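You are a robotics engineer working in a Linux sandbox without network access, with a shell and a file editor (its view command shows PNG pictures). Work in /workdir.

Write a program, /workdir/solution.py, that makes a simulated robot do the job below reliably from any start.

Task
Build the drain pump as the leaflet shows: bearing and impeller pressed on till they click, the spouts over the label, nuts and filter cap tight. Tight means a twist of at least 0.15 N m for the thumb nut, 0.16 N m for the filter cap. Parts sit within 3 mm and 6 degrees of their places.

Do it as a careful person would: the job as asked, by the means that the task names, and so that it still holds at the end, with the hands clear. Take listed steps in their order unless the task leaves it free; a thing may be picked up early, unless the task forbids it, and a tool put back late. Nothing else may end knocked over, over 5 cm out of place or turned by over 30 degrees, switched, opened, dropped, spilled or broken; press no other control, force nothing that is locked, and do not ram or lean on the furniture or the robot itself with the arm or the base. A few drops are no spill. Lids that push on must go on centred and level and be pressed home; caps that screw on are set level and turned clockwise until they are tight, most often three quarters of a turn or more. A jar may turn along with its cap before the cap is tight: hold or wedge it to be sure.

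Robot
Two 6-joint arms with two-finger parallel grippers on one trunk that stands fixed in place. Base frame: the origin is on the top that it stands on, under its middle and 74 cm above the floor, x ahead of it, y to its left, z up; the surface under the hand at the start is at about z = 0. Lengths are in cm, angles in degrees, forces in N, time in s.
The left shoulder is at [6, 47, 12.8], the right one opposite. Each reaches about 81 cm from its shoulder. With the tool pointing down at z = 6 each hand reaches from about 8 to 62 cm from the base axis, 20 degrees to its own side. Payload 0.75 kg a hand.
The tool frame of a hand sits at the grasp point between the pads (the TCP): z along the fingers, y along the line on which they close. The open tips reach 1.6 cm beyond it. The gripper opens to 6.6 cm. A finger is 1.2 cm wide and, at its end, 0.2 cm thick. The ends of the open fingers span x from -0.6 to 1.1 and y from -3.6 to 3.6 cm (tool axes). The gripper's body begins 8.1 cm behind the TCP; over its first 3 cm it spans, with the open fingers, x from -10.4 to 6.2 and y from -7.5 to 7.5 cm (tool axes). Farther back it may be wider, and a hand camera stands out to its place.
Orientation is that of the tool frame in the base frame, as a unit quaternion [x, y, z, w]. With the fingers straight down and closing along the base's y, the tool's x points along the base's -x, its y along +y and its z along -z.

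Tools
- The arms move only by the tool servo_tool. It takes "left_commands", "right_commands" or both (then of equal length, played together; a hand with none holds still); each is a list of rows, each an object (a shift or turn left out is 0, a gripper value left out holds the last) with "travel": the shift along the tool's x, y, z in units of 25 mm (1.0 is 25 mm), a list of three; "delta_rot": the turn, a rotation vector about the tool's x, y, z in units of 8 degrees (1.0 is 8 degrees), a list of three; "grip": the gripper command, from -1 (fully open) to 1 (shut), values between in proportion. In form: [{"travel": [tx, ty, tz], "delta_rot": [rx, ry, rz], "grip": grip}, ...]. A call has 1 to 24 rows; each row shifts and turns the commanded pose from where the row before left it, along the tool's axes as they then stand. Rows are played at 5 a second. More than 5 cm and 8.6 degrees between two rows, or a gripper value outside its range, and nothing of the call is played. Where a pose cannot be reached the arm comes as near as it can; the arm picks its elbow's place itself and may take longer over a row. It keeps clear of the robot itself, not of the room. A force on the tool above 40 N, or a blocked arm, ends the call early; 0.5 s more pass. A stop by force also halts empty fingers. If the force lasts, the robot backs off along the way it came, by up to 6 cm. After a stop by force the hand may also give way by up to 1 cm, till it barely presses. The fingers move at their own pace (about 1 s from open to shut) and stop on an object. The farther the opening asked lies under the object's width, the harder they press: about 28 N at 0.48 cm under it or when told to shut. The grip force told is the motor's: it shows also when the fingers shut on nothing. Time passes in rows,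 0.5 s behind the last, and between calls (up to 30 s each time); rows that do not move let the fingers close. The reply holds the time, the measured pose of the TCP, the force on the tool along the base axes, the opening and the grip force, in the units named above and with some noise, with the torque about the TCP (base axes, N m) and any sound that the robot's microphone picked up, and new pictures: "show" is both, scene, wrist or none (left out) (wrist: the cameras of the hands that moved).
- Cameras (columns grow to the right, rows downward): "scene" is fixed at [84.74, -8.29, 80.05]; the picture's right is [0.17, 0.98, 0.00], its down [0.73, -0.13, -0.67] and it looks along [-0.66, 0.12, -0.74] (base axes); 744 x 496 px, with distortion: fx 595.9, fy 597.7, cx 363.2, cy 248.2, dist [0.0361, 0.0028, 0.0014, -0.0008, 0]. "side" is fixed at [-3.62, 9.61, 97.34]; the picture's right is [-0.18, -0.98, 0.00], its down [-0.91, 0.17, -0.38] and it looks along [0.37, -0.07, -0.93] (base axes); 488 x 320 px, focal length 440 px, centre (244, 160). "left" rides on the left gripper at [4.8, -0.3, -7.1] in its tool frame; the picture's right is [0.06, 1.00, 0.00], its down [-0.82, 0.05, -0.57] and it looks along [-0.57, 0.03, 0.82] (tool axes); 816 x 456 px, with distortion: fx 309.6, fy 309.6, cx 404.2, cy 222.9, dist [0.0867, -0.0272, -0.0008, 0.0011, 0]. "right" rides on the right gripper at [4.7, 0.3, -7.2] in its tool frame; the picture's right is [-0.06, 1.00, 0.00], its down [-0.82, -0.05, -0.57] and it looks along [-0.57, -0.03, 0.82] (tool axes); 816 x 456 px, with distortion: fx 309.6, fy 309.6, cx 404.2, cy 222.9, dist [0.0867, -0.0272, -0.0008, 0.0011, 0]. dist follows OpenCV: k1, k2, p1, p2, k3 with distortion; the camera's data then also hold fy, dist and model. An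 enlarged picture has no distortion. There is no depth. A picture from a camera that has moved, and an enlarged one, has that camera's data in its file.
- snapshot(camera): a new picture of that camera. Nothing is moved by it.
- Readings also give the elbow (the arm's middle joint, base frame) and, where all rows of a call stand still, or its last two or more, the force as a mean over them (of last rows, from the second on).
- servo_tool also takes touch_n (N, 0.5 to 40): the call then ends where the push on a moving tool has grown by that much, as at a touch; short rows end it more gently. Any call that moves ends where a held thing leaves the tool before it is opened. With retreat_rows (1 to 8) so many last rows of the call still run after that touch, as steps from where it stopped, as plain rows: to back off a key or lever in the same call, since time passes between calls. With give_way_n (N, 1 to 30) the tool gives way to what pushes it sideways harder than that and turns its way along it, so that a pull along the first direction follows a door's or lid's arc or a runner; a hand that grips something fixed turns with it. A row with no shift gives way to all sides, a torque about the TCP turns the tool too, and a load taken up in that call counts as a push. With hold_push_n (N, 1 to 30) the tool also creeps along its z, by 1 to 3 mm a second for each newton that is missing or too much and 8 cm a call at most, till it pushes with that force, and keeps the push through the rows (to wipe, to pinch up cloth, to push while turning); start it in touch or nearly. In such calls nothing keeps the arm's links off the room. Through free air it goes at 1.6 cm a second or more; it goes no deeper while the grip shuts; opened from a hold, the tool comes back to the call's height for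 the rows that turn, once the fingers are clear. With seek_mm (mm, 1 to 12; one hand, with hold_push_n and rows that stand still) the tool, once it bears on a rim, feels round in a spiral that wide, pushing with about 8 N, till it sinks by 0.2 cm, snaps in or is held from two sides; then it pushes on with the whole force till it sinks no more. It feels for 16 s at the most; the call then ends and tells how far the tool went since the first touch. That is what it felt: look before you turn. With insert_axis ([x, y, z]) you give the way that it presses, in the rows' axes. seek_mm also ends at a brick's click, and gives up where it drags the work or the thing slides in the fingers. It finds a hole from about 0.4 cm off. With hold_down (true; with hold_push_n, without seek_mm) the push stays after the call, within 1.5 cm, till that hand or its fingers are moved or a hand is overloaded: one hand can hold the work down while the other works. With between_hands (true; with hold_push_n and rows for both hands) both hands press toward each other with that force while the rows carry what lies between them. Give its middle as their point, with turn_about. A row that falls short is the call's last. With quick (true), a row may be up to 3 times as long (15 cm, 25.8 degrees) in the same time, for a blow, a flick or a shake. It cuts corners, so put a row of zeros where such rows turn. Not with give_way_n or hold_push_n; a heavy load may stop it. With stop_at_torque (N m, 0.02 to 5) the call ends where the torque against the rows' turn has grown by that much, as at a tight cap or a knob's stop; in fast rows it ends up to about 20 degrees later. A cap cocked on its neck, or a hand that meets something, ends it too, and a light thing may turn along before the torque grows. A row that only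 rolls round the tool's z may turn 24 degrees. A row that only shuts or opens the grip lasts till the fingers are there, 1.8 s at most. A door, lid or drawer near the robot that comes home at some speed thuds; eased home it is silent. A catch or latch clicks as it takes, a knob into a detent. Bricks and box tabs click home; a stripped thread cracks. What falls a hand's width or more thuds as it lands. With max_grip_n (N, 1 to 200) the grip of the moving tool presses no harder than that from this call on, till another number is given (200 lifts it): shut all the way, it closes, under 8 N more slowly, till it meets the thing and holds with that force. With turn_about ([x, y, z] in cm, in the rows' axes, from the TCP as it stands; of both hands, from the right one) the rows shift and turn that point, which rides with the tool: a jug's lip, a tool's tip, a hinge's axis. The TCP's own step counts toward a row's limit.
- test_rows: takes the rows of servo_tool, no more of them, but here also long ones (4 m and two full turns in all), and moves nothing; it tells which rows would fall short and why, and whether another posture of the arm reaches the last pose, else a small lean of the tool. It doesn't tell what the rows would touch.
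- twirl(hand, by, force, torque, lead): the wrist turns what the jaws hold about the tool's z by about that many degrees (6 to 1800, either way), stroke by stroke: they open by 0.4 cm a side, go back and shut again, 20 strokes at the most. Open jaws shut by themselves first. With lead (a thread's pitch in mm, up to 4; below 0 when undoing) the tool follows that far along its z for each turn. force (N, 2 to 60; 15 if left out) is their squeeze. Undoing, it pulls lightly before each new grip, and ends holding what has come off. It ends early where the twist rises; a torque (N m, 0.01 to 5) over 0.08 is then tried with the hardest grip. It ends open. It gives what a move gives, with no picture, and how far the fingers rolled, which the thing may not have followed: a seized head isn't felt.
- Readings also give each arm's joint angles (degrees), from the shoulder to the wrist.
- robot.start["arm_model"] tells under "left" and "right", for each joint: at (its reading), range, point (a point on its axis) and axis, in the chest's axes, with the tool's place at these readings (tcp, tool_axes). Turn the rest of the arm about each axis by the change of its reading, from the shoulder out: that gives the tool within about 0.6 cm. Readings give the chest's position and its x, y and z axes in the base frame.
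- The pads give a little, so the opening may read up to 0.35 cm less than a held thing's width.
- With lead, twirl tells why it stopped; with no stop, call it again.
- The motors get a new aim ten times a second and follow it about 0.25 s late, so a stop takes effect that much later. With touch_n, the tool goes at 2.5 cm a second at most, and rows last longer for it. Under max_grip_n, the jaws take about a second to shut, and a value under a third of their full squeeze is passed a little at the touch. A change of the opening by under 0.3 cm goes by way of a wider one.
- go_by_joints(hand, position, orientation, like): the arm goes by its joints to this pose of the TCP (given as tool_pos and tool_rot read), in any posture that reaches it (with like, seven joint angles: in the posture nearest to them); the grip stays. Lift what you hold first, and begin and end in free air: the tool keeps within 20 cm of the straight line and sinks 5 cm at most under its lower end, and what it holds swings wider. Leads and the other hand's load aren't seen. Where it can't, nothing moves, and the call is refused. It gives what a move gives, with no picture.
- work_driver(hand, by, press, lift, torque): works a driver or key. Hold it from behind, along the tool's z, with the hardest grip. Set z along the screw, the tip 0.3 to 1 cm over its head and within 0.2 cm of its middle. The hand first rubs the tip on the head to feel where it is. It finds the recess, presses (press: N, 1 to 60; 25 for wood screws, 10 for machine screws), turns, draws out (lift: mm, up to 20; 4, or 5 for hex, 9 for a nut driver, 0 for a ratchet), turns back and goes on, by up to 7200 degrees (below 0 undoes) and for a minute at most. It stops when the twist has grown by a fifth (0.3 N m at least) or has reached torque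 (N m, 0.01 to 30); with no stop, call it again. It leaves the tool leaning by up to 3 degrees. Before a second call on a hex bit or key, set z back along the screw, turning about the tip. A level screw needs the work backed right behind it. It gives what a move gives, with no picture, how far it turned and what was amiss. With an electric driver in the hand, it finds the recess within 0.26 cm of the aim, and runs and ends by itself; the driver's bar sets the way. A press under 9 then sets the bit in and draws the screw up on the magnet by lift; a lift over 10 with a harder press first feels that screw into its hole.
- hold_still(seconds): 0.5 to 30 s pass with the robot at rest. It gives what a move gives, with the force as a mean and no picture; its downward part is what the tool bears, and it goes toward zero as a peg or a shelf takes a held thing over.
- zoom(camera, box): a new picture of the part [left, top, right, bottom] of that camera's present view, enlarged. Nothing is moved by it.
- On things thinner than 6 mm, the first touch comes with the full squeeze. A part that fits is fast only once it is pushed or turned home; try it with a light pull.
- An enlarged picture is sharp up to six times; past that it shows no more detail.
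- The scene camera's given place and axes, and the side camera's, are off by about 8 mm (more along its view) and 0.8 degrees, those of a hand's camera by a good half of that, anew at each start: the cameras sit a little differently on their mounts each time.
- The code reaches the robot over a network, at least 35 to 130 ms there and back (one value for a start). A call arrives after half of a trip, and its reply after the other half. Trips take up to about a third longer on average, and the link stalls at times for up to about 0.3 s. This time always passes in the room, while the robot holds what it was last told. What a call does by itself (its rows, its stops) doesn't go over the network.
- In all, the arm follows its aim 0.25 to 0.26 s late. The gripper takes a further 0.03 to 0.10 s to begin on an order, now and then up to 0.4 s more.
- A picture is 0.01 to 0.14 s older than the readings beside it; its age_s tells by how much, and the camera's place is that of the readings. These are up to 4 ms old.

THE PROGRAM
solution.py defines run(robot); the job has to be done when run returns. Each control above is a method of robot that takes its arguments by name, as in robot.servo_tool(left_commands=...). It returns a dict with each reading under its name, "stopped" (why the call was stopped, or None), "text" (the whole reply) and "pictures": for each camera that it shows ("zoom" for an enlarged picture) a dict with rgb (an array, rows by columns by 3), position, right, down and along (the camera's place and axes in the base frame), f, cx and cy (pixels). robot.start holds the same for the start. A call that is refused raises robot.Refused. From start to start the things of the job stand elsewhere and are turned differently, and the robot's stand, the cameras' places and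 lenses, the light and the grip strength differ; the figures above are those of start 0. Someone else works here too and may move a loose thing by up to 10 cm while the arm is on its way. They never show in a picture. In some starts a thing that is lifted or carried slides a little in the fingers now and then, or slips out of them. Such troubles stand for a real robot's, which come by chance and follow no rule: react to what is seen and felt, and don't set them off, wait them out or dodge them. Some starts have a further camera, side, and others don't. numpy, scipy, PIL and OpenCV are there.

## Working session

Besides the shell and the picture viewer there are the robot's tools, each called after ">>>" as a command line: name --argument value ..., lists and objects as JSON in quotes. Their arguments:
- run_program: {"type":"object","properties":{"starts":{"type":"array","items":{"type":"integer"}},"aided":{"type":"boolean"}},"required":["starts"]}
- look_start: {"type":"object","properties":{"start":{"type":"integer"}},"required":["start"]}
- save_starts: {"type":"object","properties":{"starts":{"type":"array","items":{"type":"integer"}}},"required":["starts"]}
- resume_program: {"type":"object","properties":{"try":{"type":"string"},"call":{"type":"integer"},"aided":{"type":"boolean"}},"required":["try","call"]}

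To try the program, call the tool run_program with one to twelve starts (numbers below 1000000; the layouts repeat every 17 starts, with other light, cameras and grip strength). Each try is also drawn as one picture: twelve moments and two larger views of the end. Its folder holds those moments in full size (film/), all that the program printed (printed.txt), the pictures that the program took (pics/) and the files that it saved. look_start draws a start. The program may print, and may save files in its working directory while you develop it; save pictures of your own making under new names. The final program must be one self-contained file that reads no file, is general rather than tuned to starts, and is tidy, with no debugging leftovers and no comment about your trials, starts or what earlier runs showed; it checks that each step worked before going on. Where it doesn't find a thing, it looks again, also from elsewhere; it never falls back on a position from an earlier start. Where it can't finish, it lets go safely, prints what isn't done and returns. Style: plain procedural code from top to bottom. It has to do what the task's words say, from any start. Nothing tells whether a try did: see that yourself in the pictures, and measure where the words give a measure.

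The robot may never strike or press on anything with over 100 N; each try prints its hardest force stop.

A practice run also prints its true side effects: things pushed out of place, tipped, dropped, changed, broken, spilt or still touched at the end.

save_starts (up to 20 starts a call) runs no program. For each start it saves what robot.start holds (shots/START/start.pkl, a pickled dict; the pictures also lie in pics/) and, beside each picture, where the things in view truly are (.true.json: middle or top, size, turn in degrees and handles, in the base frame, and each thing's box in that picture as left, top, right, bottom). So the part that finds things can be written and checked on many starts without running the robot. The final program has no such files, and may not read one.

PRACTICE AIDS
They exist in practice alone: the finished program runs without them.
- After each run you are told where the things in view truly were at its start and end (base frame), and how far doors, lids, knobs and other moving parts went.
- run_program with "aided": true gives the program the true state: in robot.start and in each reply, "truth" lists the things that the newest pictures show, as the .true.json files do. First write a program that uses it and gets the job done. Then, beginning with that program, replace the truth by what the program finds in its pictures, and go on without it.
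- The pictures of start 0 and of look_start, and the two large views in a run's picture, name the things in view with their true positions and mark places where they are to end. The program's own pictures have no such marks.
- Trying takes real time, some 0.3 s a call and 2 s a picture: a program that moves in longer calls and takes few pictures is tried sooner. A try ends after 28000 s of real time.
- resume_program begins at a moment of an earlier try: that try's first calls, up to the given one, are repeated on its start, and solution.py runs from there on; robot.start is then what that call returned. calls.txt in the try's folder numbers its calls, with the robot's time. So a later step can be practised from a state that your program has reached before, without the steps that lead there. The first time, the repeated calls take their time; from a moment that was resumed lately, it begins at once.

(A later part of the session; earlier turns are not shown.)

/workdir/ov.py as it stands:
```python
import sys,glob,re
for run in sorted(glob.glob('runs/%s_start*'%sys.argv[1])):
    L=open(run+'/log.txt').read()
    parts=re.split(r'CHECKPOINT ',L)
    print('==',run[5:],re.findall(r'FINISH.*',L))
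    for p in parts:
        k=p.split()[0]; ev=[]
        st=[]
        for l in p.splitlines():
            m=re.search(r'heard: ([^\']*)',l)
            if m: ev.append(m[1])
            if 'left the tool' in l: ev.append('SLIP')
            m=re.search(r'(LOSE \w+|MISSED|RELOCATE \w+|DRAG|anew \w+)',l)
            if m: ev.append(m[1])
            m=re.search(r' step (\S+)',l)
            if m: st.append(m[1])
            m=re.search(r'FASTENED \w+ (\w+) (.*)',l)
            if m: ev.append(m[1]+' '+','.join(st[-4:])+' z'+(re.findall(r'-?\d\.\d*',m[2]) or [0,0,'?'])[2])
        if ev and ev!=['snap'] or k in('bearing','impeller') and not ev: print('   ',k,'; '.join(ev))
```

>>> run_program --starts '[69,71,74,75,79,80,81,82,83,84]'

```text
start 69: the program ran to its end; ended at 1036 s after 615 calls; force stops 0; side effects: none; picture: runs/029_start69/film.png
truly, at the start (base frame, cm): pump motor middle [38.3, 6.5, 5.6], turned 145.0 degrees; magnet rotor middle [16.1, -1.7, 4.0], turned 35.0 degrees; seal ring middle [32.4, 21.6, 2.0], turned -89.0 degrees; pump housing middle [41.6, -28.7, 4.7], turned -73.0 degrees; fluff filter middle [40.3, 19.7, 3.5], turned -120.0 degrees; brass bearing middle [24.3, 11.4, 1.5], turned -61.0 degrees; impeller middle [25.2, 40.2, 1.7], turned -139.0 degrees; thumb nut middle [14.9, -17.4, 1.7], turned 71.0 degrees; thumb nut middle [18.5, 3.7, 1.7], turned -100.0 degrees; thumb nut middle [38.2, -8.7, 1.7], turned -124.0 degrees; filter cap middle [24.4, -32.3, 2.9], turned -105.0 degrees; drain pump kit board middle [41.2, 3.2, 0.9], turned -89.0 degrees; leaflet middle [58.3, 3.6, 14.2], turned -89.0 degrees
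truly, at the end (base frame, cm): pump motor middle [28.6, -1.4, 5.6], turned -130.0 degrees; magnet rotor middle [27.8, -0.6, 4.6], turned 8.0 degrees; seal ring middle [27.7, -0.7, 5.8], turned -146.0 degrees; pump housing middle [27.7, -0.6, 9.3], turned -130.0 degrees; fluff filter middle [27.7, -0.7, 11.5], turned -85.0 degrees; brass bearing middle [27.8, -0.7, 5.8], turned -97.0 degrees; impeller middle [27.8, -0.6, 7.2], turned 125.0 degrees; thumb nut middle [32.1, -4.3, 9.7], turned -20.0 degrees; thumb nut middle [28.7, 4.8, 9.7], turned -129.0 degrees; thumb nut middle [22.5, -2.6, 9.7], turned 157.0 degrees; filter cap middle [27.8, -0.7, 13.8], turned -105.0 degrees
The pump is built.

start 71: the program ran to its end; ended at 1205 s after 673 calls; force stops 0; side effects: none; picture: runs/029_start71/film.png
truly, at the start (base frame, cm): pump motor middle [36.7, -6.2, 5.6], turned 154.0 degrees; magnet rotor middle [23.2, -10.1, 4.0], turned 135.0 degrees; seal ring middle [33.0, 13.7, 2.0], turned -92.0 degrees; pump housing middle [35.4, -25.4, 4.7], turned -92.0 degrees; fluff filter middle [22.7, 0.5, 3.5], turned 41.0 degrees; brass bearing middle [43.2, 15.2, 1.5], turned 152.0 degrees; impeller middle [40.1, 27.2, 1.7], turned -110.0 degrees; thumb nut middle [34.1, 6.6, 1.7], turned -89.0 degrees; thumb nut middle [14.9, -33.1, 1.7], turned -125.0 degrees; thumb nut middle [31.8, -37.1, 1.7], turned 100.0 degrees; filter cap middle [38.6, -36.7, 2.9], turned 7.0 degrees; drain pump kit board middle [40.8, -5.1, 0.9], turned -92.0 degrees; leaflet middle [57.8, -5.8, 14.2], turned -92.0 degrees
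truly, at the end (base frame, cm): pump motor middle [24.4, 1.3, 5.6], turned 162.0 degrees; magnet rotor middle [24.8, 2.4, 4.6], turned 131.0 degrees; seal ring middle [24.7, 2.3, 5.8], turned -82.0 degrees; pump housing middle [24.8, 2.4, 9.3], turned 162.0 degrees; fluff filter middle [24.9, 2.3, 11.5], turned 87.0 degrees; brass bearing middle [24.8, 2.3, 5.8], turned 75.0 degrees; impeller middle [24.8, 2.4, 7.2], turned -123.0 degrees; thumb nut middle [21.0, 6.5, 9.7], turned -173.0 degrees; thumb nut middle [30.2, 3.5, 9.7], turned -122.0 degrees; thumb nut middle [23.1, -3.0, 9.7], turned 136.0 degrees; filter cap middle [24.8, 2.3, 13.8], turned 37.0 degrees; drain pump kit board middle [40.8, -5.1, 0.9], turned -92.0 degrees
The pump is built.

start 74: the program ran to its end; ended at 1103 s after 663 calls; force stops 0; side effects: none; picture: runs/029_start74/film.png
truly, at the start (base frame, cm): pump motor middle [37.4, 1.5, 5.6], turned 93.0 degrees; magnet rotor middle [24.6, 24.6, 4.0], turned 103.0 degrees; seal ring middle [34.7, 13.5, 2.0], turned -90.0 degrees; pump housing middle [19.0, -5.8, 4.7], turned -179.0 degrees; fluff filter middle [12.1, 11.1, 1.9], turned 86.0 degrees; brass bearing middle [35.5, 21.1, 1.5], turned -34.0 degrees; impeller middle [15.3, 18.8, 1.4], turned 121.0 degrees; thumb nut middle [21.6, 11.8, 1.7], turned -111.0 degrees; thumb nut middle [28.6, -41.0, 1.7], turned -3.0 degrees; thumb nut middle [45.2, -15.0, 1.7], turned -77.0 degrees; filter cap middle [36.7, -15.6, 2.9], turned -33.0 degrees; drain pump kit board middle [43.2, -5.0, 0.9], turned -90.0 degrees; leaflet middle [60.3, -5.0, 14.2], turned -90.0 degrees
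truly, at the end (base frame, cm): pump motor middle [21.2, -1.5, 5.6], turned 99.0 degrees; magnet rotor middle [22.3, -1.3, 4.6], turned 41.0 degrees; seal ring middle [22.2, -1.4, 5.8], turned -150.0 degrees; pump housing middle [22.3, -1.4, 9.3], turned 99.0 degrees; fluff filter middle [22.3, -1.4, 11.5], turned 100.0 degrees; brass bearing middle [22.2, -1.4, 5.8], turned -61.0 degrees; impeller middle [22.3, -1.3, 7.2], turned 25.0 degrees; thumb nut middle [16.7, -2.3, 9.7], turned 154.0 degrees; thumb nut middle [24.2, 3.9, 9.7], turned -13.0 degrees; thumb nut middle [25.8, -5.7, 9.7], turned -170.0 degrees; filter cap middle [22.2, -1.4, 13.8], turned 2.0 degrees
The pump is built.

start 75: the program ran to its end; ended at 1009 s after 599 calls; force stops 0; side effects: none; picture: runs/029_start75/film.png
truly, at the start (base frame, cm): pump motor middle [23.8, -3.5, 5.6], turned -166.0 degrees; magnet rotor middle [24.9, -22.1, 4.0], turned -50.0 degrees; seal ring middle [34.1, 14.8, 2.0], turned -91.0 degrees; pump housing middle [37.4, -24.3, 4.7], turned -91.0 degrees; fluff filter middle [29.3, 30.8, 3.5], turned 5.0 degrees; brass bearing middle [25.8, 23.4, 1.5], turned 54.0 degrees; impeller middle [18.1, 24.1, 1.7], turned 129.0 degrees; thumb nut middle [26.8, -42.6, 1.7], turned -94.0 degrees; thumb nut middle [40.6, 3.8, 1.7], turned -9.0 degrees; thumb nut middle [36.1, -15.0, 1.7], turned -113.0 degrees; filter cap middle [18.1, -35.8, 2.9], turned 109.0 degrees; drain pump kit board middle [42.3, -3.8, 0.9], turned -91.0 degrees; leaflet middle [59.4, -4.1, 14.2], turned -91.0 degrees
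truly, at the end (base frame, cm): pump motor middle [23.9, -1.2, 5.6], turned 172.0 degrees; magnet rotor middle [24.0, -0.1, 4.6], turned -12.0 degrees; seal ring middle [24.0, -0.1, 5.8], turned -141.0 degrees; pump housing middle [24.0, 0.0, 9.3], turned 172.0 degrees; fluff filter middle [24.0, 0.0, 11.5], turned -53.0 degrees; brass bearing middle [24.0, -0.1, 5.8], turned 10.0 degrees; impeller middle [24.0, -0.1, 7.2], turned 159.0 degrees; thumb nut middle [23.2, -5.6, 9.7], turned -53.0 degrees; thumb nut middle [29.2, 2.0, 9.7], turned 7.0 degrees; thumb nut middle [19.6, 3.4, 9.7], turned -61.0 degrees; filter cap middle [23.9, -0.1, 13.8], turned 163.0 degrees
The pump is built.

start 79: the program ran to its end; ended at 1247 s after 733 calls; force stops 0; side effects: none; picture: runs/029_start79/film.png
truly, at the start (base frame, cm): pump motor middle [30.2, 5.3, 5.6], turned -17.0 degrees; magnet rotor middle [16.1, 24.9, 4.0], turned 22.0 degrees; seal ring middle [33.5, 19.9, 2.0], turned -90.0 degrees; pump housing middle [35.2, -38.0, 4.7], turned -86.0 degrees; fluff filter middle [43.3, 19.5, 3.5], turned -10.0 degrees; brass bearing middle [16.7, -0.4, 1.5], turned 28.0 degrees; impeller middle [36.4, 39.2, 1.7], turned 167.0 degrees; thumb nut middle [34.1, -6.8, 1.7], turned 9.0 degrees; thumb nut middle [42.1, -27.4, 1.7], turned 175.0 degrees; thumb nut middle [39.8, -8.6, 1.7], turned -60.0 degrees; filter cap middle [16.1, -25.8, 2.9], turned 115.0 degrees; drain pump kit board middle [41.9, 1.3, 0.9], turned -90.0 degrees; leaflet middle [59.0, 1.2, 14.2], turned -90.0 degrees
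truly, at the end (base frame, cm): pump motor middle [24.2, -0.5, 5.6], turned -11.0 degrees; magnet rotor middle [24.0, -1.5, 4.6], turned 25.0 degrees; seal ring middle [23.9, -1.5, 5.8], turned -152.0 degrees; pump housing middle [23.9, -1.5, 9.3], turned -11.0 degrees; fluff filter middle [24.0, -1.5, 11.5], turned -56.0 degrees; brass bearing middle [23.9, -1.5, 5.8], turned 44.0 degrees; impeller middle [24.0, -1.5, 7.2], turned 124.0 degrees; thumb nut middle [18.7, -3.4, 9.7], turned -19.0 degrees; thumb nut middle [28.2, -5.2, 9.7], turned 114.0 degrees; thumb nut middle [25.0, 4.0, 9.7], turned -61.0 degrees; filter cap middle [24.0, -1.4, 13.8], turned 119.0 degrees
The pump is built.

start 80: the program ran to its end; ended at 1058 s after 637 calls; force stops 0; side effects: none; picture: runs/029_start80/film.png
truly, at the start (base frame, cm): pump motor middle [36.3, -6.4, 5.6], turned -92.0 degrees; magnet rotor middle [44.5, 12.7, 4.0], turned -66.0 degrees; seal ring middle [34.4, 12.2, 2.0], turned -92.0 degrees; pump housing middle [17.7, -11.6, 4.7], turned -87.0 degrees; fluff filter middle [19.5, 14.3, 3.5], turned 38.0 degrees; brass bearing middle [46.2, 1.9, 1.5], turned 142.0 degrees; impeller middle [24.4, 26.1, 1.7], turned 163.0 degrees; thumb nut middle [18.4, -31.4, 1.7], turned -95.0 degrees; thumb nut middle [40.6, -17.0, 1.7], turned -14.0 degrees; thumb nut middle [25.8, -1.5, 1.7], turned -70.0 degrees; filter cap middle [31.1, -20.4, 2.9], turned -167.0 degrees; drain pump kit board middle [42.2, -6.6, 0.9], turned -92.0 degrees; leaflet middle [59.3, -7.2, 14.2], turned -92.0 degrees
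truly, at the end (base frame, cm): pump motor middle [25.4, 0.3, 5.6], turned -108.0 degrees; magnet rotor middle [24.4, 0.7, 4.6], turned -34.0 degrees; seal ring middle [24.4, 0.7, 5.8], turned -127.0 degrees; pump housing middle [24.3, 0.7, 9.3], turned -109.0 degrees; fluff filter middle [24.4, 0.7, 11.5], turned 116.0 degrees; brass bearing middle [24.4, 0.7, 5.8], turned 88.0 degrees; impeller middle [24.4, 0.7, 7.2], turned 147.0 degrees; thumb nut middle [20.2, -3.0, 9.7], turned -108.0 degrees; thumb nut middle [29.7, -1.1, 9.7], turned -60.0 degrees; thumb nut middle [23.2, 6.2, 9.7], turned -119.0 degrees; filter cap middle [24.4, 0.7, 13.8], turned -144.0 degrees; drain pump kit board middle [42.2, -6.6, 0.9], turned -92.0 degrees
The pump is built.

start 81: the program ran to its end; ended at 2030 s after 1048 calls; force stops 0; side effects: none; picture: runs/029_start81/film.png
truly, at the start (base frame, cm): pump motor middle [36.8, 1.4, 5.6], turned 150.0 degrees; magnet rotor middle [31.9, -10.1, 4.0], turned 60.0 degrees; seal ring middle [34.1, 15.0, 2.0], turned -92.0 degrees; pump housing middle [41.0, -25.2, 4.7], turned 1.0 degrees; fluff filter middle [11.6, 4.6, 1.9], turned -96.0 degrees; brass bearing middle [17.2, 22.7, 1.5], turned 26.0 degrees; impeller middle [15.8, 10.9, 1.7], turned 75.0 degrees; thumb nut middle [25.0, -1.2, 1.7], turned 147.0 degrees; thumb nut middle [22.6, -9.4, 1.7], turned -170.0 degrees; thumb nut middle [16.4, -18.8, 1.7], turned 8.0 degrees; filter cap middle [25.4, -35.7, 2.9], turned -28.0 degrees; drain pump kit board middle [42.0, -3.7, 0.9], turned -92.0 degrees; leaflet middle [59.1, -4.3, 14.2], turned -92.0 degrees
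truly, at the end (base frame, cm): pump motor middle [24.9, -1.2, 5.6], turned 135.0 degrees; magnet rotor middle [25.7, -0.4, 4.6], turned 57.0 degrees; seal ring middle [25.7, -0.4, 5.8], turned -120.0 degrees; pump housing middle [25.7, -0.3, 9.3], turned 135.0 degrees; fluff filter middle [25.7, -0.4, 11.5], turned 90.0 degrees; brass bearing middle [25.7, -0.5, 5.8], turned 42.0 degrees; impeller middle [25.7, -0.4, 7.2], turned 45.0 degrees; thumb nut middle [24.3, 4.9, 9.7], turned 147.0 degrees; thumb nut middle [31.1, -1.9, 9.7], turned 56.0 degrees; thumb nut middle [21.7, -4.4, 9.7], turned -38.0 degrees; filter cap middle [25.7, -0.4, 13.8], turned 12.0 degrees
The pump is built.

start 82: the program ran to its end; ended at 1034 s after 631 calls; force stops 0; side effects: none; picture: runs/029_start82/film.png
truly, at the start (base frame, cm): pump motor middle [16.1, 1.0, 5.6], turned 78.0 degrees; magnet rotor middle [24.5, 24.2, 4.0], turned 96.0 degrees; seal ring middle [34.9, 17.3, 2.0], turned -90.0 degrees; pump housing middle [14.8, -21.6, 4.5], turned 168.0 degrees; fluff filter middle [14.7, 15.7, 3.0], turned -121.0 degrees; brass bearing middle [44.3, 6.2, 1.5], turned 35.0 degrees; impeller middle [45.3, 30.0, 1.7], turned -99.0 degrees; thumb nut middle [45.7, 11.3, 1.7], turned 27.0 degrees; thumb nut middle [38.1, -12.2, 1.7], turned -68.0 degrees; thumb nut middle [36.8, -33.9, 1.7], turned 6.0 degrees; filter cap middle [30.6, 0.9, 2.9], turned 136.0 degrees; drain pump kit board middle [43.4, -1.2, 0.9], turned -90.0 degrees; leaflet middle [60.5, -1.3, 14.2], turned -90.0 degrees
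truly, at the end (base frame, cm): pump motor middle [26.3, 2.5, 5.6], turned 2.0 degrees; magnet rotor middle [26.3, 1.4, 4.6], turned 10.0 degrees; seal ring middle [26.3, 1.4, 5.8], turned 171.0 degrees; pump housing middle [26.3, 1.4, 9.3], turned 2.0 degrees; fluff filter middle [26.3, 1.4, 11.5], turned -88.0 degrees; impeller middle [26.3, 1.4, 7.2], turned -164.0 degrees; thumb nut middle [26.1, 7.0, 9.7], turned -32.0 degrees; thumb nut middle [21.6, -1.6, 9.7], turned -103.0 degrees; thumb nut middle [31.3, -1.2, 9.7], turned -38.0 degrees; filter cap middle [26.3, 1.5, 13.8], turned 113.0 degrees
The pump is built.

start 83: the program ran to its end; ended at 1105 s after 614 calls; force stops 0; side effects: none; picture: runs/029_start83/film.png
truly, at the start (base frame, cm): pump motor middle [32.0, -4.0, 5.6], turned -121.0 degrees; magnet rotor middle [29.8, 11.0, 4.0], turned 16.0 degrees; seal ring middle [34.3, 16.9, 2.0], turned -90.0 degrees; pump housing middle [38.5, -22.1, 4.7], turned -90.0 degrees; fluff filter middle [23.5, 23.0, 3.5], turned 163.0 degrees; brass bearing middle [17.1, 4.7, 1.5], turned -63.0 degrees; impeller middle [20.4, -6.2, 1.7], turned -97.0 degrees; thumb nut middle [18.6, 12.4, 1.7], turned 46.0 degrees; thumb nut middle [17.8, -13.9, 1.7], turned 8.0 degrees; thumb nut middle [17.0, -27.6, 1.7], turned 117.0 degrees; filter cap middle [36.4, -36.5, 2.9], turned 51.0 degrees; drain pump kit board middle [42.9, -1.6, 0.9], turned -90.0 degrees; leaflet middle [60.0, -1.5, 14.2], turned -90.0 degrees
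truly, at the end (base frame, cm): pump motor middle [26.9, -1.5, 5.6], turned -128.0 degrees; magnet rotor middle [26.0, -0.8, 4.6], turned -6.0 degrees; seal ring middle [26.0, -0.8, 5.8], turned -81.0 degrees; pump housing middle [25.9, -0.8, 9.3], turned -128.0 degrees; fluff filter middle [26.0, -0.8, 11.5], turned 97.0 degrees; brass bearing middle [26.0, -0.8, 5.8], turned -164.0 degrees; impeller middle [26.0, -0.8, 7.2], turned 7.0 degrees; thumb nut middle [26.8, 4.7, 9.7], turned -29.0 degrees; thumb nut middle [20.8, -2.9, 9.7], turned -87.0 degrees; thumb nut middle [30.5, -4.3, 9.7], turned 45.0 degrees; filter cap middle [26.0, -0.8, 13.8], turned 87.0 degrees
The pump is built.

start 84: the program ran to its end; ended at 967 s after 546 calls; force stops 0; side effects: none; picture: runs/029_start84/film.png
truly, at the start (base frame, cm): pump motor middle [17.2, 2.1, 5.7], turned -90.0 degrees; magnet rotor middle [42.7, 1.3, 4.0], turned -82.0 degrees; seal ring middle [35.3, 17.6, 2.0], turned -90.0 degrees; pump housing middle [43.2, -29.0, 4.7], turned 174.0 degrees; fluff filter middle [35.8, 2.4, 3.5], turned 152.0 degrees; brass bearing middle [28.8, -6.7, 1.5], turned 37.0 degrees; impeller middle [43.6, 13.1, 1.7], turned -175.0 degrees; thumb nut middle [29.7, -35.6, 1.7], turned -153.0 degrees; thumb nut middle [37.8, -9.7, 1.7], turned -35.0 degrees; thumb nut middle [26.7, -11.7, 1.7], turned -46.0 degrees; filter cap middle [18.5, -29.7, 2.9], turned 133.0 degrees; drain pump kit board middle [43.8, -0.9, 0.9], turned -90.0 degrees; leaflet middle [60.9, -0.9, 14.2], turned -90.0 degrees
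truly, at the end (base frame, cm): pump motor middle [23.6, 3.4, 5.6], turned 15.0 degrees; magnet rotor middle [23.9, 2.3, 4.6], turned -119.0 degrees; seal ring middle [24.0, 2.4, 5.8], turned -120.0 degrees; pump housing middle [23.9, 2.4, 9.3], turned 15.0 degrees; fluff filter middle [23.8, 2.4, 11.5], turned 103.0 degrees; brass bearing middle [23.9, 2.4, 5.8], turned -58.0 degrees; impeller middle [23.9, 2.3, 7.2], turned 133.0 degrees; thumb nut middle [19.9, -1.6, 9.7], turned -145.0 degrees; thumb nut middle [22.5, 7.8, 9.7], turned -31.0 degrees; thumb nut middle [29.3, 0.9, 9.7], turned -27.0 degrees; filter cap middle [23.9, 2.5, 13.8], turned 141.0 degrees
The pump is built.
```

```bash
cd /workdir; python ov.py 029 | cut -c1-260
```

```text
== 029_start69 ['FINISH [] MB 303 real 2045 cpu 83']
    motor RELOCATE nut; RELOCATE motor
    nut True 0.23,0.16,0.11,0.30 z0.04
    nut True 0.12,0.04,0.36,0.41 z0.03; True 0.11,0.18,0.43,0.42 z0.06
    nut True 0.19,0.18,0.06,0.32 z0.04
    cap True 0.06,0.05,0.23,0.29 z-0.07
== 029_start71 ['FINISH [] MB 350 real 2429 cpu 142']
    motor RELOCATE filter; RELOCATE motor
    nut True 0.25,0.19,0.09,0.25 z0.06
    nut True 0.09,0.03,0.24,0.33 z0.06
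    nut LOSE nut; True 0.08,0.15,0.23,0.26 z0.08
    filter RELOCATE filter
    cap True 0.01,0.13,0.24,0.30 z-0.03
== 029_start74 ['FINISH [] MB 345 real 2245 cpu 87']
    motor RELOCATE housing; RELOCATE motor
    impeller RELOCATE impeller; snap
    nut True 0.08,0.09,0.27,0.35 z-0.01; True 0.35,-0.07,0.33,0.32 z-0.01
    nut True 0.13,0.01,0.23,0.27 z0.06
    nut LOSE nut; True 0.17,0.22,0.23,0.24 z0.11; True 0.23,0.24,0.39,0.36 z0.14
    filter RELOCATE filter
    cap True 0.03,0.15,0.25,0.31 z0.
== 029_start75 ['FINISH [] MB 292 real 2160 cpu 126']
    motor RELOCATE motor
    nut True 0.21,0.16,0.07,0.36 z0.09
    nut True 0.04,0.15,0.25,0.26 z0.02
    nut True 0.11,0.00,0.28,0.34 z0.06
    cap LOSE pump; False  z0.84; True 0.00,0.05,0.29,0.33 z-0.04
== 029_start79 ['FINISH [] MB 354 real 2521 cpu 268']
    [3 LOSE rotor; LOSE rotor; LOSE rotor; anew rotor; anew rotor; LOSE rotor; anew rotor; anew rotor; LOSE rotor; LOSE rotor; anew rotor; LOSE rotor; anew rotor; anew rotor; LOSE rotor; LOSE rotor; anew rotor; anew rotor; LOSE rotor; anew rotor; LOSE rotor; L
    motor RELOCATE bearing; RELOCATE motor
    nut True 0.14,0.21,0.24,0.36 z0.02
    nut True 0.00,0.11,0.24,0.27 z0.02
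    nut True 0.02,0.09,0.25,0.27 z0.03
    cap True 0.02,0.05,0.22,0.28 z-0.05
== 029_start80 ['FINISH [] MB 324 real 2108 cpu 94']
    motor RELOCATE nut; RELOCATE motor
    rotor SLIP; LOSE rotor; LOSE rotor
    housing SLIP; LOSE housing
    nut True 0.09,0.23,0.21,0.22 z0.06
    nut True 0.09,0.19,0.20,0.29 z0.
    nut True 0.10,0.13,0.25,0.29 z0.03
    cap True 0.04,0.05,0.24,0.24 z-0.04
== 029_start81 ['FINISH [] MB 334 real 3711 cpu 691']
    motor RELOCATE nut; RELOCATE nut; RELOCATE motor
    nut False  z?; False  z?; False  z?; LOSE nut; anew nut; True 0.13,0.15,0.24,0.31 z0.05
    nut True 0.06,0.08,0.20,0.29 z0.02
    nut RELOCATE nut; RELOCATE nut; RELOCATE nut; thud; False  z-2.31; False  z-2.14; False  z?; False  z?; False  z?; LOSE nut; RELOCATE nut; RELOCATE nut; True 0.23,0.19,0.09,0.23 z0.07
    filter RELOCATE filter; LOSE filter; LOSE cap; LOSE collar; LOSE cap; RELOCATE filter; RELOCATE filter
    cap True 0.10,0.06,0.22,0.27 z-0.06
== 029_start82 ['FINISH [] MB 357 real 2164 cpu 126']
    motor RELOCATE cap; RELOCATE motor
    housing RELOCATE housing
    nut True 0.15,0.18,0.25,0.29 z-0.01
    nut True 0.11,0.15,0.27,0.32 z0.01
    nut True 0.07,0.18,0.23,0.29 z0.03
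    filter RELOCATE filter
    cap LOSE cap; True 0.18,0.22,0.24,0.36 z-0.05
== 029_start83 ['FINISH [] MB 308 real 2261 cpu 160']
    [3 LOSE cap; LOSE cap
    motor RELOCATE impeller; RELOCATE motor
    nut True 0.11,0.12,0.24,0.29 z0.01
    nut True 0.14,0.15,0.23,0.24 z0.01
    nut True 0.16,0.21,0.21,0.35 z0.06
    cap True 0.05,0.09,0.32,0.39 z-0.05
== 029_start84 ['FINISH [] MB 336 real 1949 cpu 78']
    motor RELOCATE motor
    nut True 0.14,0.05,0.24,0.31 z0.04
    nut True 0.19,0.17,0.29,0.37 z0.04
    nut True 0.04,0.08,0.21,0.28 z0.06
    cap True 0.15,0.22,0.26,0.33 z-0.05
```

```bash
cd /workdir; cat nl.sh; grep -n "CHECKPOINT" runs/029_start81/log.txt | cut -c1-80; awk '/CHECKPOINT nut/{c++} c==1' runs/029_start81/log.txt | grep -v " step \| cell \|rivals\|offset" | cut -c1-175 | head -70
```

```text
#!/bin/sh
# nl.sh RUN from_call to_call : compact log
awk -v a=$2 -v b=${3:-99999} '{n=substr($1,2)+0; if(n>=a&&n<=b)print}' runs/$1/log.txt | sed 's/ gf [0-9.]*//; s/servo_tool stopped//; s/; the commanded pose is now the measured one//; s/np.float64//g; s/array//g; s/ q \[.* \([-0-9.]*\) *\]$/ q6 \1/; s/  */ /g' | grep -v "TRUTH [a-z]" | cut -c1-${W:-190}
88:[81 85s] CHECKPOINT motor real 245 cpu 28
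137:[140 164s] CHECKPOINT rotor real 370 cpu 39
151:[160 189s] CHECKPOINT bearing real 406 cpu 40
166:[183 220s] CHECKPOINT impeller real 464 cpu 42
181:[204 247s] CHECKPOINT ring real 511 cpu 44
198:[229 280s] CHECKPOINT housing real 571 cpu 46
212:[249 311s] CHECKPOINT nut real 632 cpu 48
363:[414 628s] CHECKPOINT nut real 1198 cpu 102
436:[497 798s] CHECKPOINT nut real 1609 cpu 109
641:[738 1226s] CHECKPOINT filter real 2322 cpu 157
824:[978 1899s] CHECKPOINT cap real 3448 cpu 678
[249 311s] CHECKPOINT nut real 632 cpu 48
[249 311s] FIT nut right lean 0.00
[251 315s]  #116 nut s=0.75 p=0.75 n=301 [ 22.39 -25.04   1.01] tilt 0.7 d [-0.02 -0.08  0.1  -0.51 -0.42 -3.61]
[253 318s]    down [ 22.41 -25.     1.57] right [ 22.4  -24.85   1.56] axis [-0.2  0. ] gap 3.86 gf 0.00 F [1.8, 0.5, 2.5] T [-0.04, 0.13, 0.03] q [ 53.5  -1.3 132.6  -0.2  48
[254 320s]    shut right [ 22.4  -24.85   1.52] axis [-0.16 -0.1 ] gap 2.01 gf 33.20 F [1.7, 0.6, 4.6] T [-0.07, 0.1, 0.03] q [ 53.4  -1.3 132.7  -0.1  48.4  12.5]
[258 327s]  #117 held nut s=0.68 p=0.70 n=257 [21.81  5.14 11.85] tilt 0.5 d [ 0.01 -0.03  0.06  0.11 -0.08 -0.  ]
[259 327s]  #118 pump s=0.68 p=0.73 n=318 [24.65  0.05  0.78] tilt 0.8 d [ 0.02 -0.03 -0.11 -0.2  -0.6   0.15]
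[262 331s]    trimmed [21.75  4.9  10.15] right [21.77  4.88 11.12] axis [-0.81 -0.44] gap 2.01 gf 33.20 F [4.4, 14.2, 2.2] T [-0.02, -0.08, -0.05] q [ 73.5  41.7  44.4  -0.6 
[263 332s]    neared 0.20 right [21.47  4.89 10.35] axis [-0.65  0.22] gap 2.01 gf 32.50 F [-0.6, -2.7, 1.2] T [0.04, -0.07, 0.04] q [ 73.8  42.2  45.   -0.6  92.7 -17.1]
[264 334s]    entered -0.08 right [21.43  4.86 10.08] axis [-0.58  0.79] gap 2.01 gf 33.50 F [-2.8, -12.7, 4.4] T [0.1, -0.01, 0.01] q [ 73.9  42.7  44.6  -0.7  93.2 -17. ]
[265 351s]    ! servo_tool None ['the right tool went since the first touch: [-0.11, -0.82, -0.55]']
[265 351s]    sought -0.61 right [21.32  4.01  9.54] axis [-0.27  0.79] gap 2.01 gf 32.60 F [1.6, 1.1, 13.6] T [-0.17, 0.1, 0.08] q [ 73.6  40.2  50.3  -0.4  90.2 -17.4]
[266 352s]    pressed -0.95 right [21.35  3.93  8.53] axis [-0.28  1.6 ] gap 2.01 gf 32.90 F [-3.1, -11.4, 10.7] T [0.16, 0.05, 0.05] q [ 73.7  40.9  50.9  -0.6  89.6 -17.2]
[270 356s]  #119 pump s=0.72 p=0.71 n=353 [24.64  0.18  0.82] tilt 0.8 d [ 0.01  0.12 -0.05 -0.38 -0.33 -0.46]
[271 356s]  #120 fitted nut s=0.18 p=0.19 n=268 [22.21  4.72  8.79] tilt 2.5 d [ 0.42 -0.34 -0.68 -2.26  0.57  0.07]
[271 356s]  #121 fitted nut s=0.24 p=0.27 n=281 [22.17  4.55  8.45] tilt 15.7 d [  0.38  -0.51  -1.02  -5.42 -14.38   0.21]
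[272 360s] VISIT right [21.79  5.07 10.34] [20.58 -1.87 20.  ]
[273 360s]  #122 pump s=0.81 p=0.82 n=781 [24.62  0.13  0.82] tilt 0.8 d [-0.01 -0.05 -0.06 -0.36 -0.27 -0.12]
[274 360s]  #123 fitted nut s=0.25 p=0.26 n=300 [22.47  4.78  9.82] tilt 1.8 d [ 0.68 -0.23  0.33 -1.38  1.11 -0.28]
[274 360s]  #124 fitted nut s=0.30 p=0.29 n=290 [22.63  5.48  9.13] tilt 15.1 d [ 0.84  0.48 -0.36 14.18  5.93  0.41]
[274 360s] MISFIT nut felt True seen None
[277 368s]  #125 fitted nut s=0.25 p=0.21 n=282 [21.88  5.24  8.12] tilt 4.0 d [ 0.09  0.24 -0.77  1.   -3.68  0.17]
[277 368s]  #126 fitted nut s=0.31 p=0.30 n=288 [21.11  4.78  8.62] tilt 20.6 d [ -0.68  -0.22  -0.27 -12.7   16.26   0.14]
[280 373s]  #127 pump s=0.74 p=0.75 n=670 [24.63 -0.02  0.85] tilt 0.4 d [ 0.03 -0.13 -0.04 -0.19  0.1   0.03]
[281 373s]  #128 fitted nut s=0.43 p=0.41 n=182 [21.63  4.68  7.24] tilt 8.8 d [-0.2  -0.2  -1.66 -5.5   6.87  1.33]
[281 373s]  #129 fitted nut s=0.31 p=0.33 n=285 [21.3   4.67  8.18] tilt 18.6 d [ -0.52  -0.21  -0.72 -11.32  14.67   0.15]
[282 376s] VISIT left [21.83  4.88  9.77] [20.72 11.86 20.27]
[283 376s]  #130 pump s=0.69 p=0.71 n=961 [24.62  0.01  0.84] tilt 0.4 d [ 0.    0.01 -0.06 -0.22 -0.1   0.13]
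[284 376s]  #131 fitted nut s=0.22 p=0.23 n=290 [21.75  5.01  8.36] tilt 2.3 d [-0.05  0.09 -0.54  1.58  1.79 -0.11]
[284 376s]  #132 fitted nut s=0.29 p=0.26 n=190 [22.46  5.02 12.83] tilt 10.2 d [ 0.66  0.1   3.93 -8.39 -5.6  -0.32]
[284 376s] FASTENED nut False None
[286 379s]  #133 fitted nut s=0.27 p=0.30 n=285 [21.91  5.21  7.74] tilt 5.4 d [ 0.11  0.29 -1.16  3.85 -3.81  0.09]
[286 379s]  #134 fitted nut s=0.33 p=0.33 n=284 [22.13  5.28  7.81] tilt 15.4 d [  0.33   0.36  -1.09   8.62 -12.79   0.11]
[289 383s]  #135 pump s=0.73 p=0.74 n=730 [24.64 -0.01  0.85] tilt 0.4 d [ 0.03 -0.06 -0.04 -0.27 -0.08 -0.14]
[290 383s]  #136 fitted nut s=0.43 p=0.28 n=152 [22.15  4.88  6.64] tilt 7.0 d [ 0.32  0.   -2.26  2.86 -6.46 -0.59]
[290 383s]  #137 fitted nut s=0.27 p=0.27 n=287 [22.13  5.36  8.22] tilt 17.0 d [  0.3    0.48  -0.68  10.38 -13.48   0.16]
[291 386s] VISIT left [21.83  4.88  9.77] [20.72 11.94 20.22]
[292 386s]  #138 pump s=0.70 p=0.72 n=960 [24.65  0.04  0.85] tilt 0.3 d [ 0.02  0.04 -0.04 -0.19 -0.08  0.12]
[293 386s]  #139 fitted nut s=0.22 p=0.24 n=289 [21.77  5.    8.35] tilt 1.3 d [-0.06  0.06 -0.55  0.03  1.31  0.06]
[293 386s]  #140 fitted nut s=0.24 p=0.22 n=227 [22.64  5.06 12.46] tilt 17.0 d [  0.8    0.12   3.56 -11.35 -12.51  -0.3 ]
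[293 386s] FASTENED nut False None
[295 389s]  #141 fitted nut s=0.25 p=0.22 n=284 [21.89  5.2   8.08] tilt 4.0 d [ 0.05  0.26 -0.83  1.15 -3.84  0.4 ]
[295 389s]  #142 fitted nut s=0.35 p=0.37 n=280 [22.11  5.14  7.57] tilt 12.0 d [ 0.28  0.2  -1.34  6.69 -9.96 -0.75]
[298 393s]  #143 pump s=0.74 p=0.76 n=707 [24.63 -0.01  0.86] tilt 0.4 d [-0.   -0.09 -0.03 -0.27 -0.06 -0.16]
[299 393s]  #144 fitted nut s=0.42 p=0.30 n=156 [22.15  4.91  6.63] tilt 7.6 d [ 0.32  0.03 -2.27  3.84 -6.6  -0.03]
[299 393s]  #145 fitted nut s=0.27 p=0.28 n=297 [21.08  4.86  9.15] tilt 18.0 d [-0.76 -0.02  0.25 -9.73 15.08  0.07]
[300 396s] VISIT left [21.83  4.88  9.77] [20.7  11.74 20.21]
[301 396s]  #146 pump s=0.70 p=0.71 n=958 [24.63  0.    0.86] tilt 0.3 d [ 0.   -0.   -0.04 -0.19 -0.07  0.15]
[302 396s]  #147 fitted nut s=0.22 p=0.22 n=300 [21.79  4.86  9.35] tilt 3.0 d [-0.02 -0.03  0.44 -0.59  2.95 -0.14]
[302 396s]  #148 fitted nut s=0.32 p=0.29 n=180 [22.36  4.54  7.16] tilt 19.8 d [  0.54  -0.35  -1.75  -9.05 -17.56   0.16]
[302 396s] FASTENED nut False None
[302 396s] LOSE nut [20.7  11.74 20.21]
[303 399s] VISIT left [20.7  11.74  1.6 ] [17.22 17.86 17.62]
[308 418s] VISIT left [23.   5.   1.9] [19.41 11.01 17.22]
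[310 418s]  #155 lead nut s=0.53 p=0.52 n=317 [11.42  7.43  0.87] tilt 89.9
[311 430s] VISIT left [11.65  6.6   0.87] [ 9.67 18.51 17.43]
[312 430s]  #156 filter s=0.11 p=0.14 n=525 [14.8   4.24  2.15] tilt 90.0 d [ 0.12 -0.06  0.19 -0.3  -0.33  0.07]
[313 430s]  #157 rough nut s=0.57 p=0.63 n=266 [11.46  7.48  1.03] tilt 89.3 d [ 0.04  0.04  0.16 -0.55 -0.36 -0.65]
[314 430s]  #158 nut s=0.57 p=0.63 n=267 [11.45  7.48  1.04] tilt 89.3 d [ 0.04  0.05  0.17 -0.56 -0.36 -0.54]
[315 430s]  #159 anew nut s=0.63 p=0.66 n=313 [11.45  7.5   1.06] tilt 89.3
[316 439s] VISIT left [11.68  6.66  1.06] [ 2.61 14.48 17.04]
[317 439s]  #160 filter s=0.14 p=0.15 n=543 [14.31  5.4   1.3 ] tilt 89.5 d [-0.37  1.1  -0.66  0.54  0.13  0.6 ]
[318 439s]  #161 collar s=0.90 p=0.90 n=230 [24.9  11.81  1.02] tilt 0.3 d [-0.09  0.04  0.11  0.09 -0.29  0.08]
[319 439s]  #162 rough nut s=0.72 p=0.74 n=270 [11.45  7.52  1.11] tilt 89.6 d [-0.    0.02  0.06  0.27  0.07 -0.13]
[320 439s]  #163 nut s=0.72 p=0.73 n=271 [11.45  7.53  1.11] tilt 89.5 d [-0.01  0.03  0.06  0.23  0.06 -0.26]
[320 439s] FIT nut right lean 0.00
[323 447s]  #164 nut s=0.77 p=0.78 n=302 [ 27.43 -20.     1.01] tilt 0.5 d [-0.02 -0.09  0.1  -0.09 -0.45  2.69]
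[325 451s]    down [ 27.45 -19.92   1.56] right [ 27.44 -19.98   1.59] axis [ 0.07 -0.18] gap 3.80 gf 0.00 F [0.9, 0.8, 3.4] T [-0.13, 0.01, 0.01] q [ 51.6   9.6 117.7   0.2  
[326 452s]    shut right [ 27.4  -19.98   1.56] axis [ 0.07 -0.18] gap 2.01 gf 32.70 F [-0.2, -0.9, 5.5] T [0.0, 0.03, -0.02] q [ 51.6   9.6 117.8   0.2  52.4 -10.7]
[330 459s]  #165 held nut s=0.69 p=0.73 n=252 [22.    4.9  12.49] tilt 0.4 d [ 0.01 -0.1   0.1  -0.02  0.52  0.  ]
```

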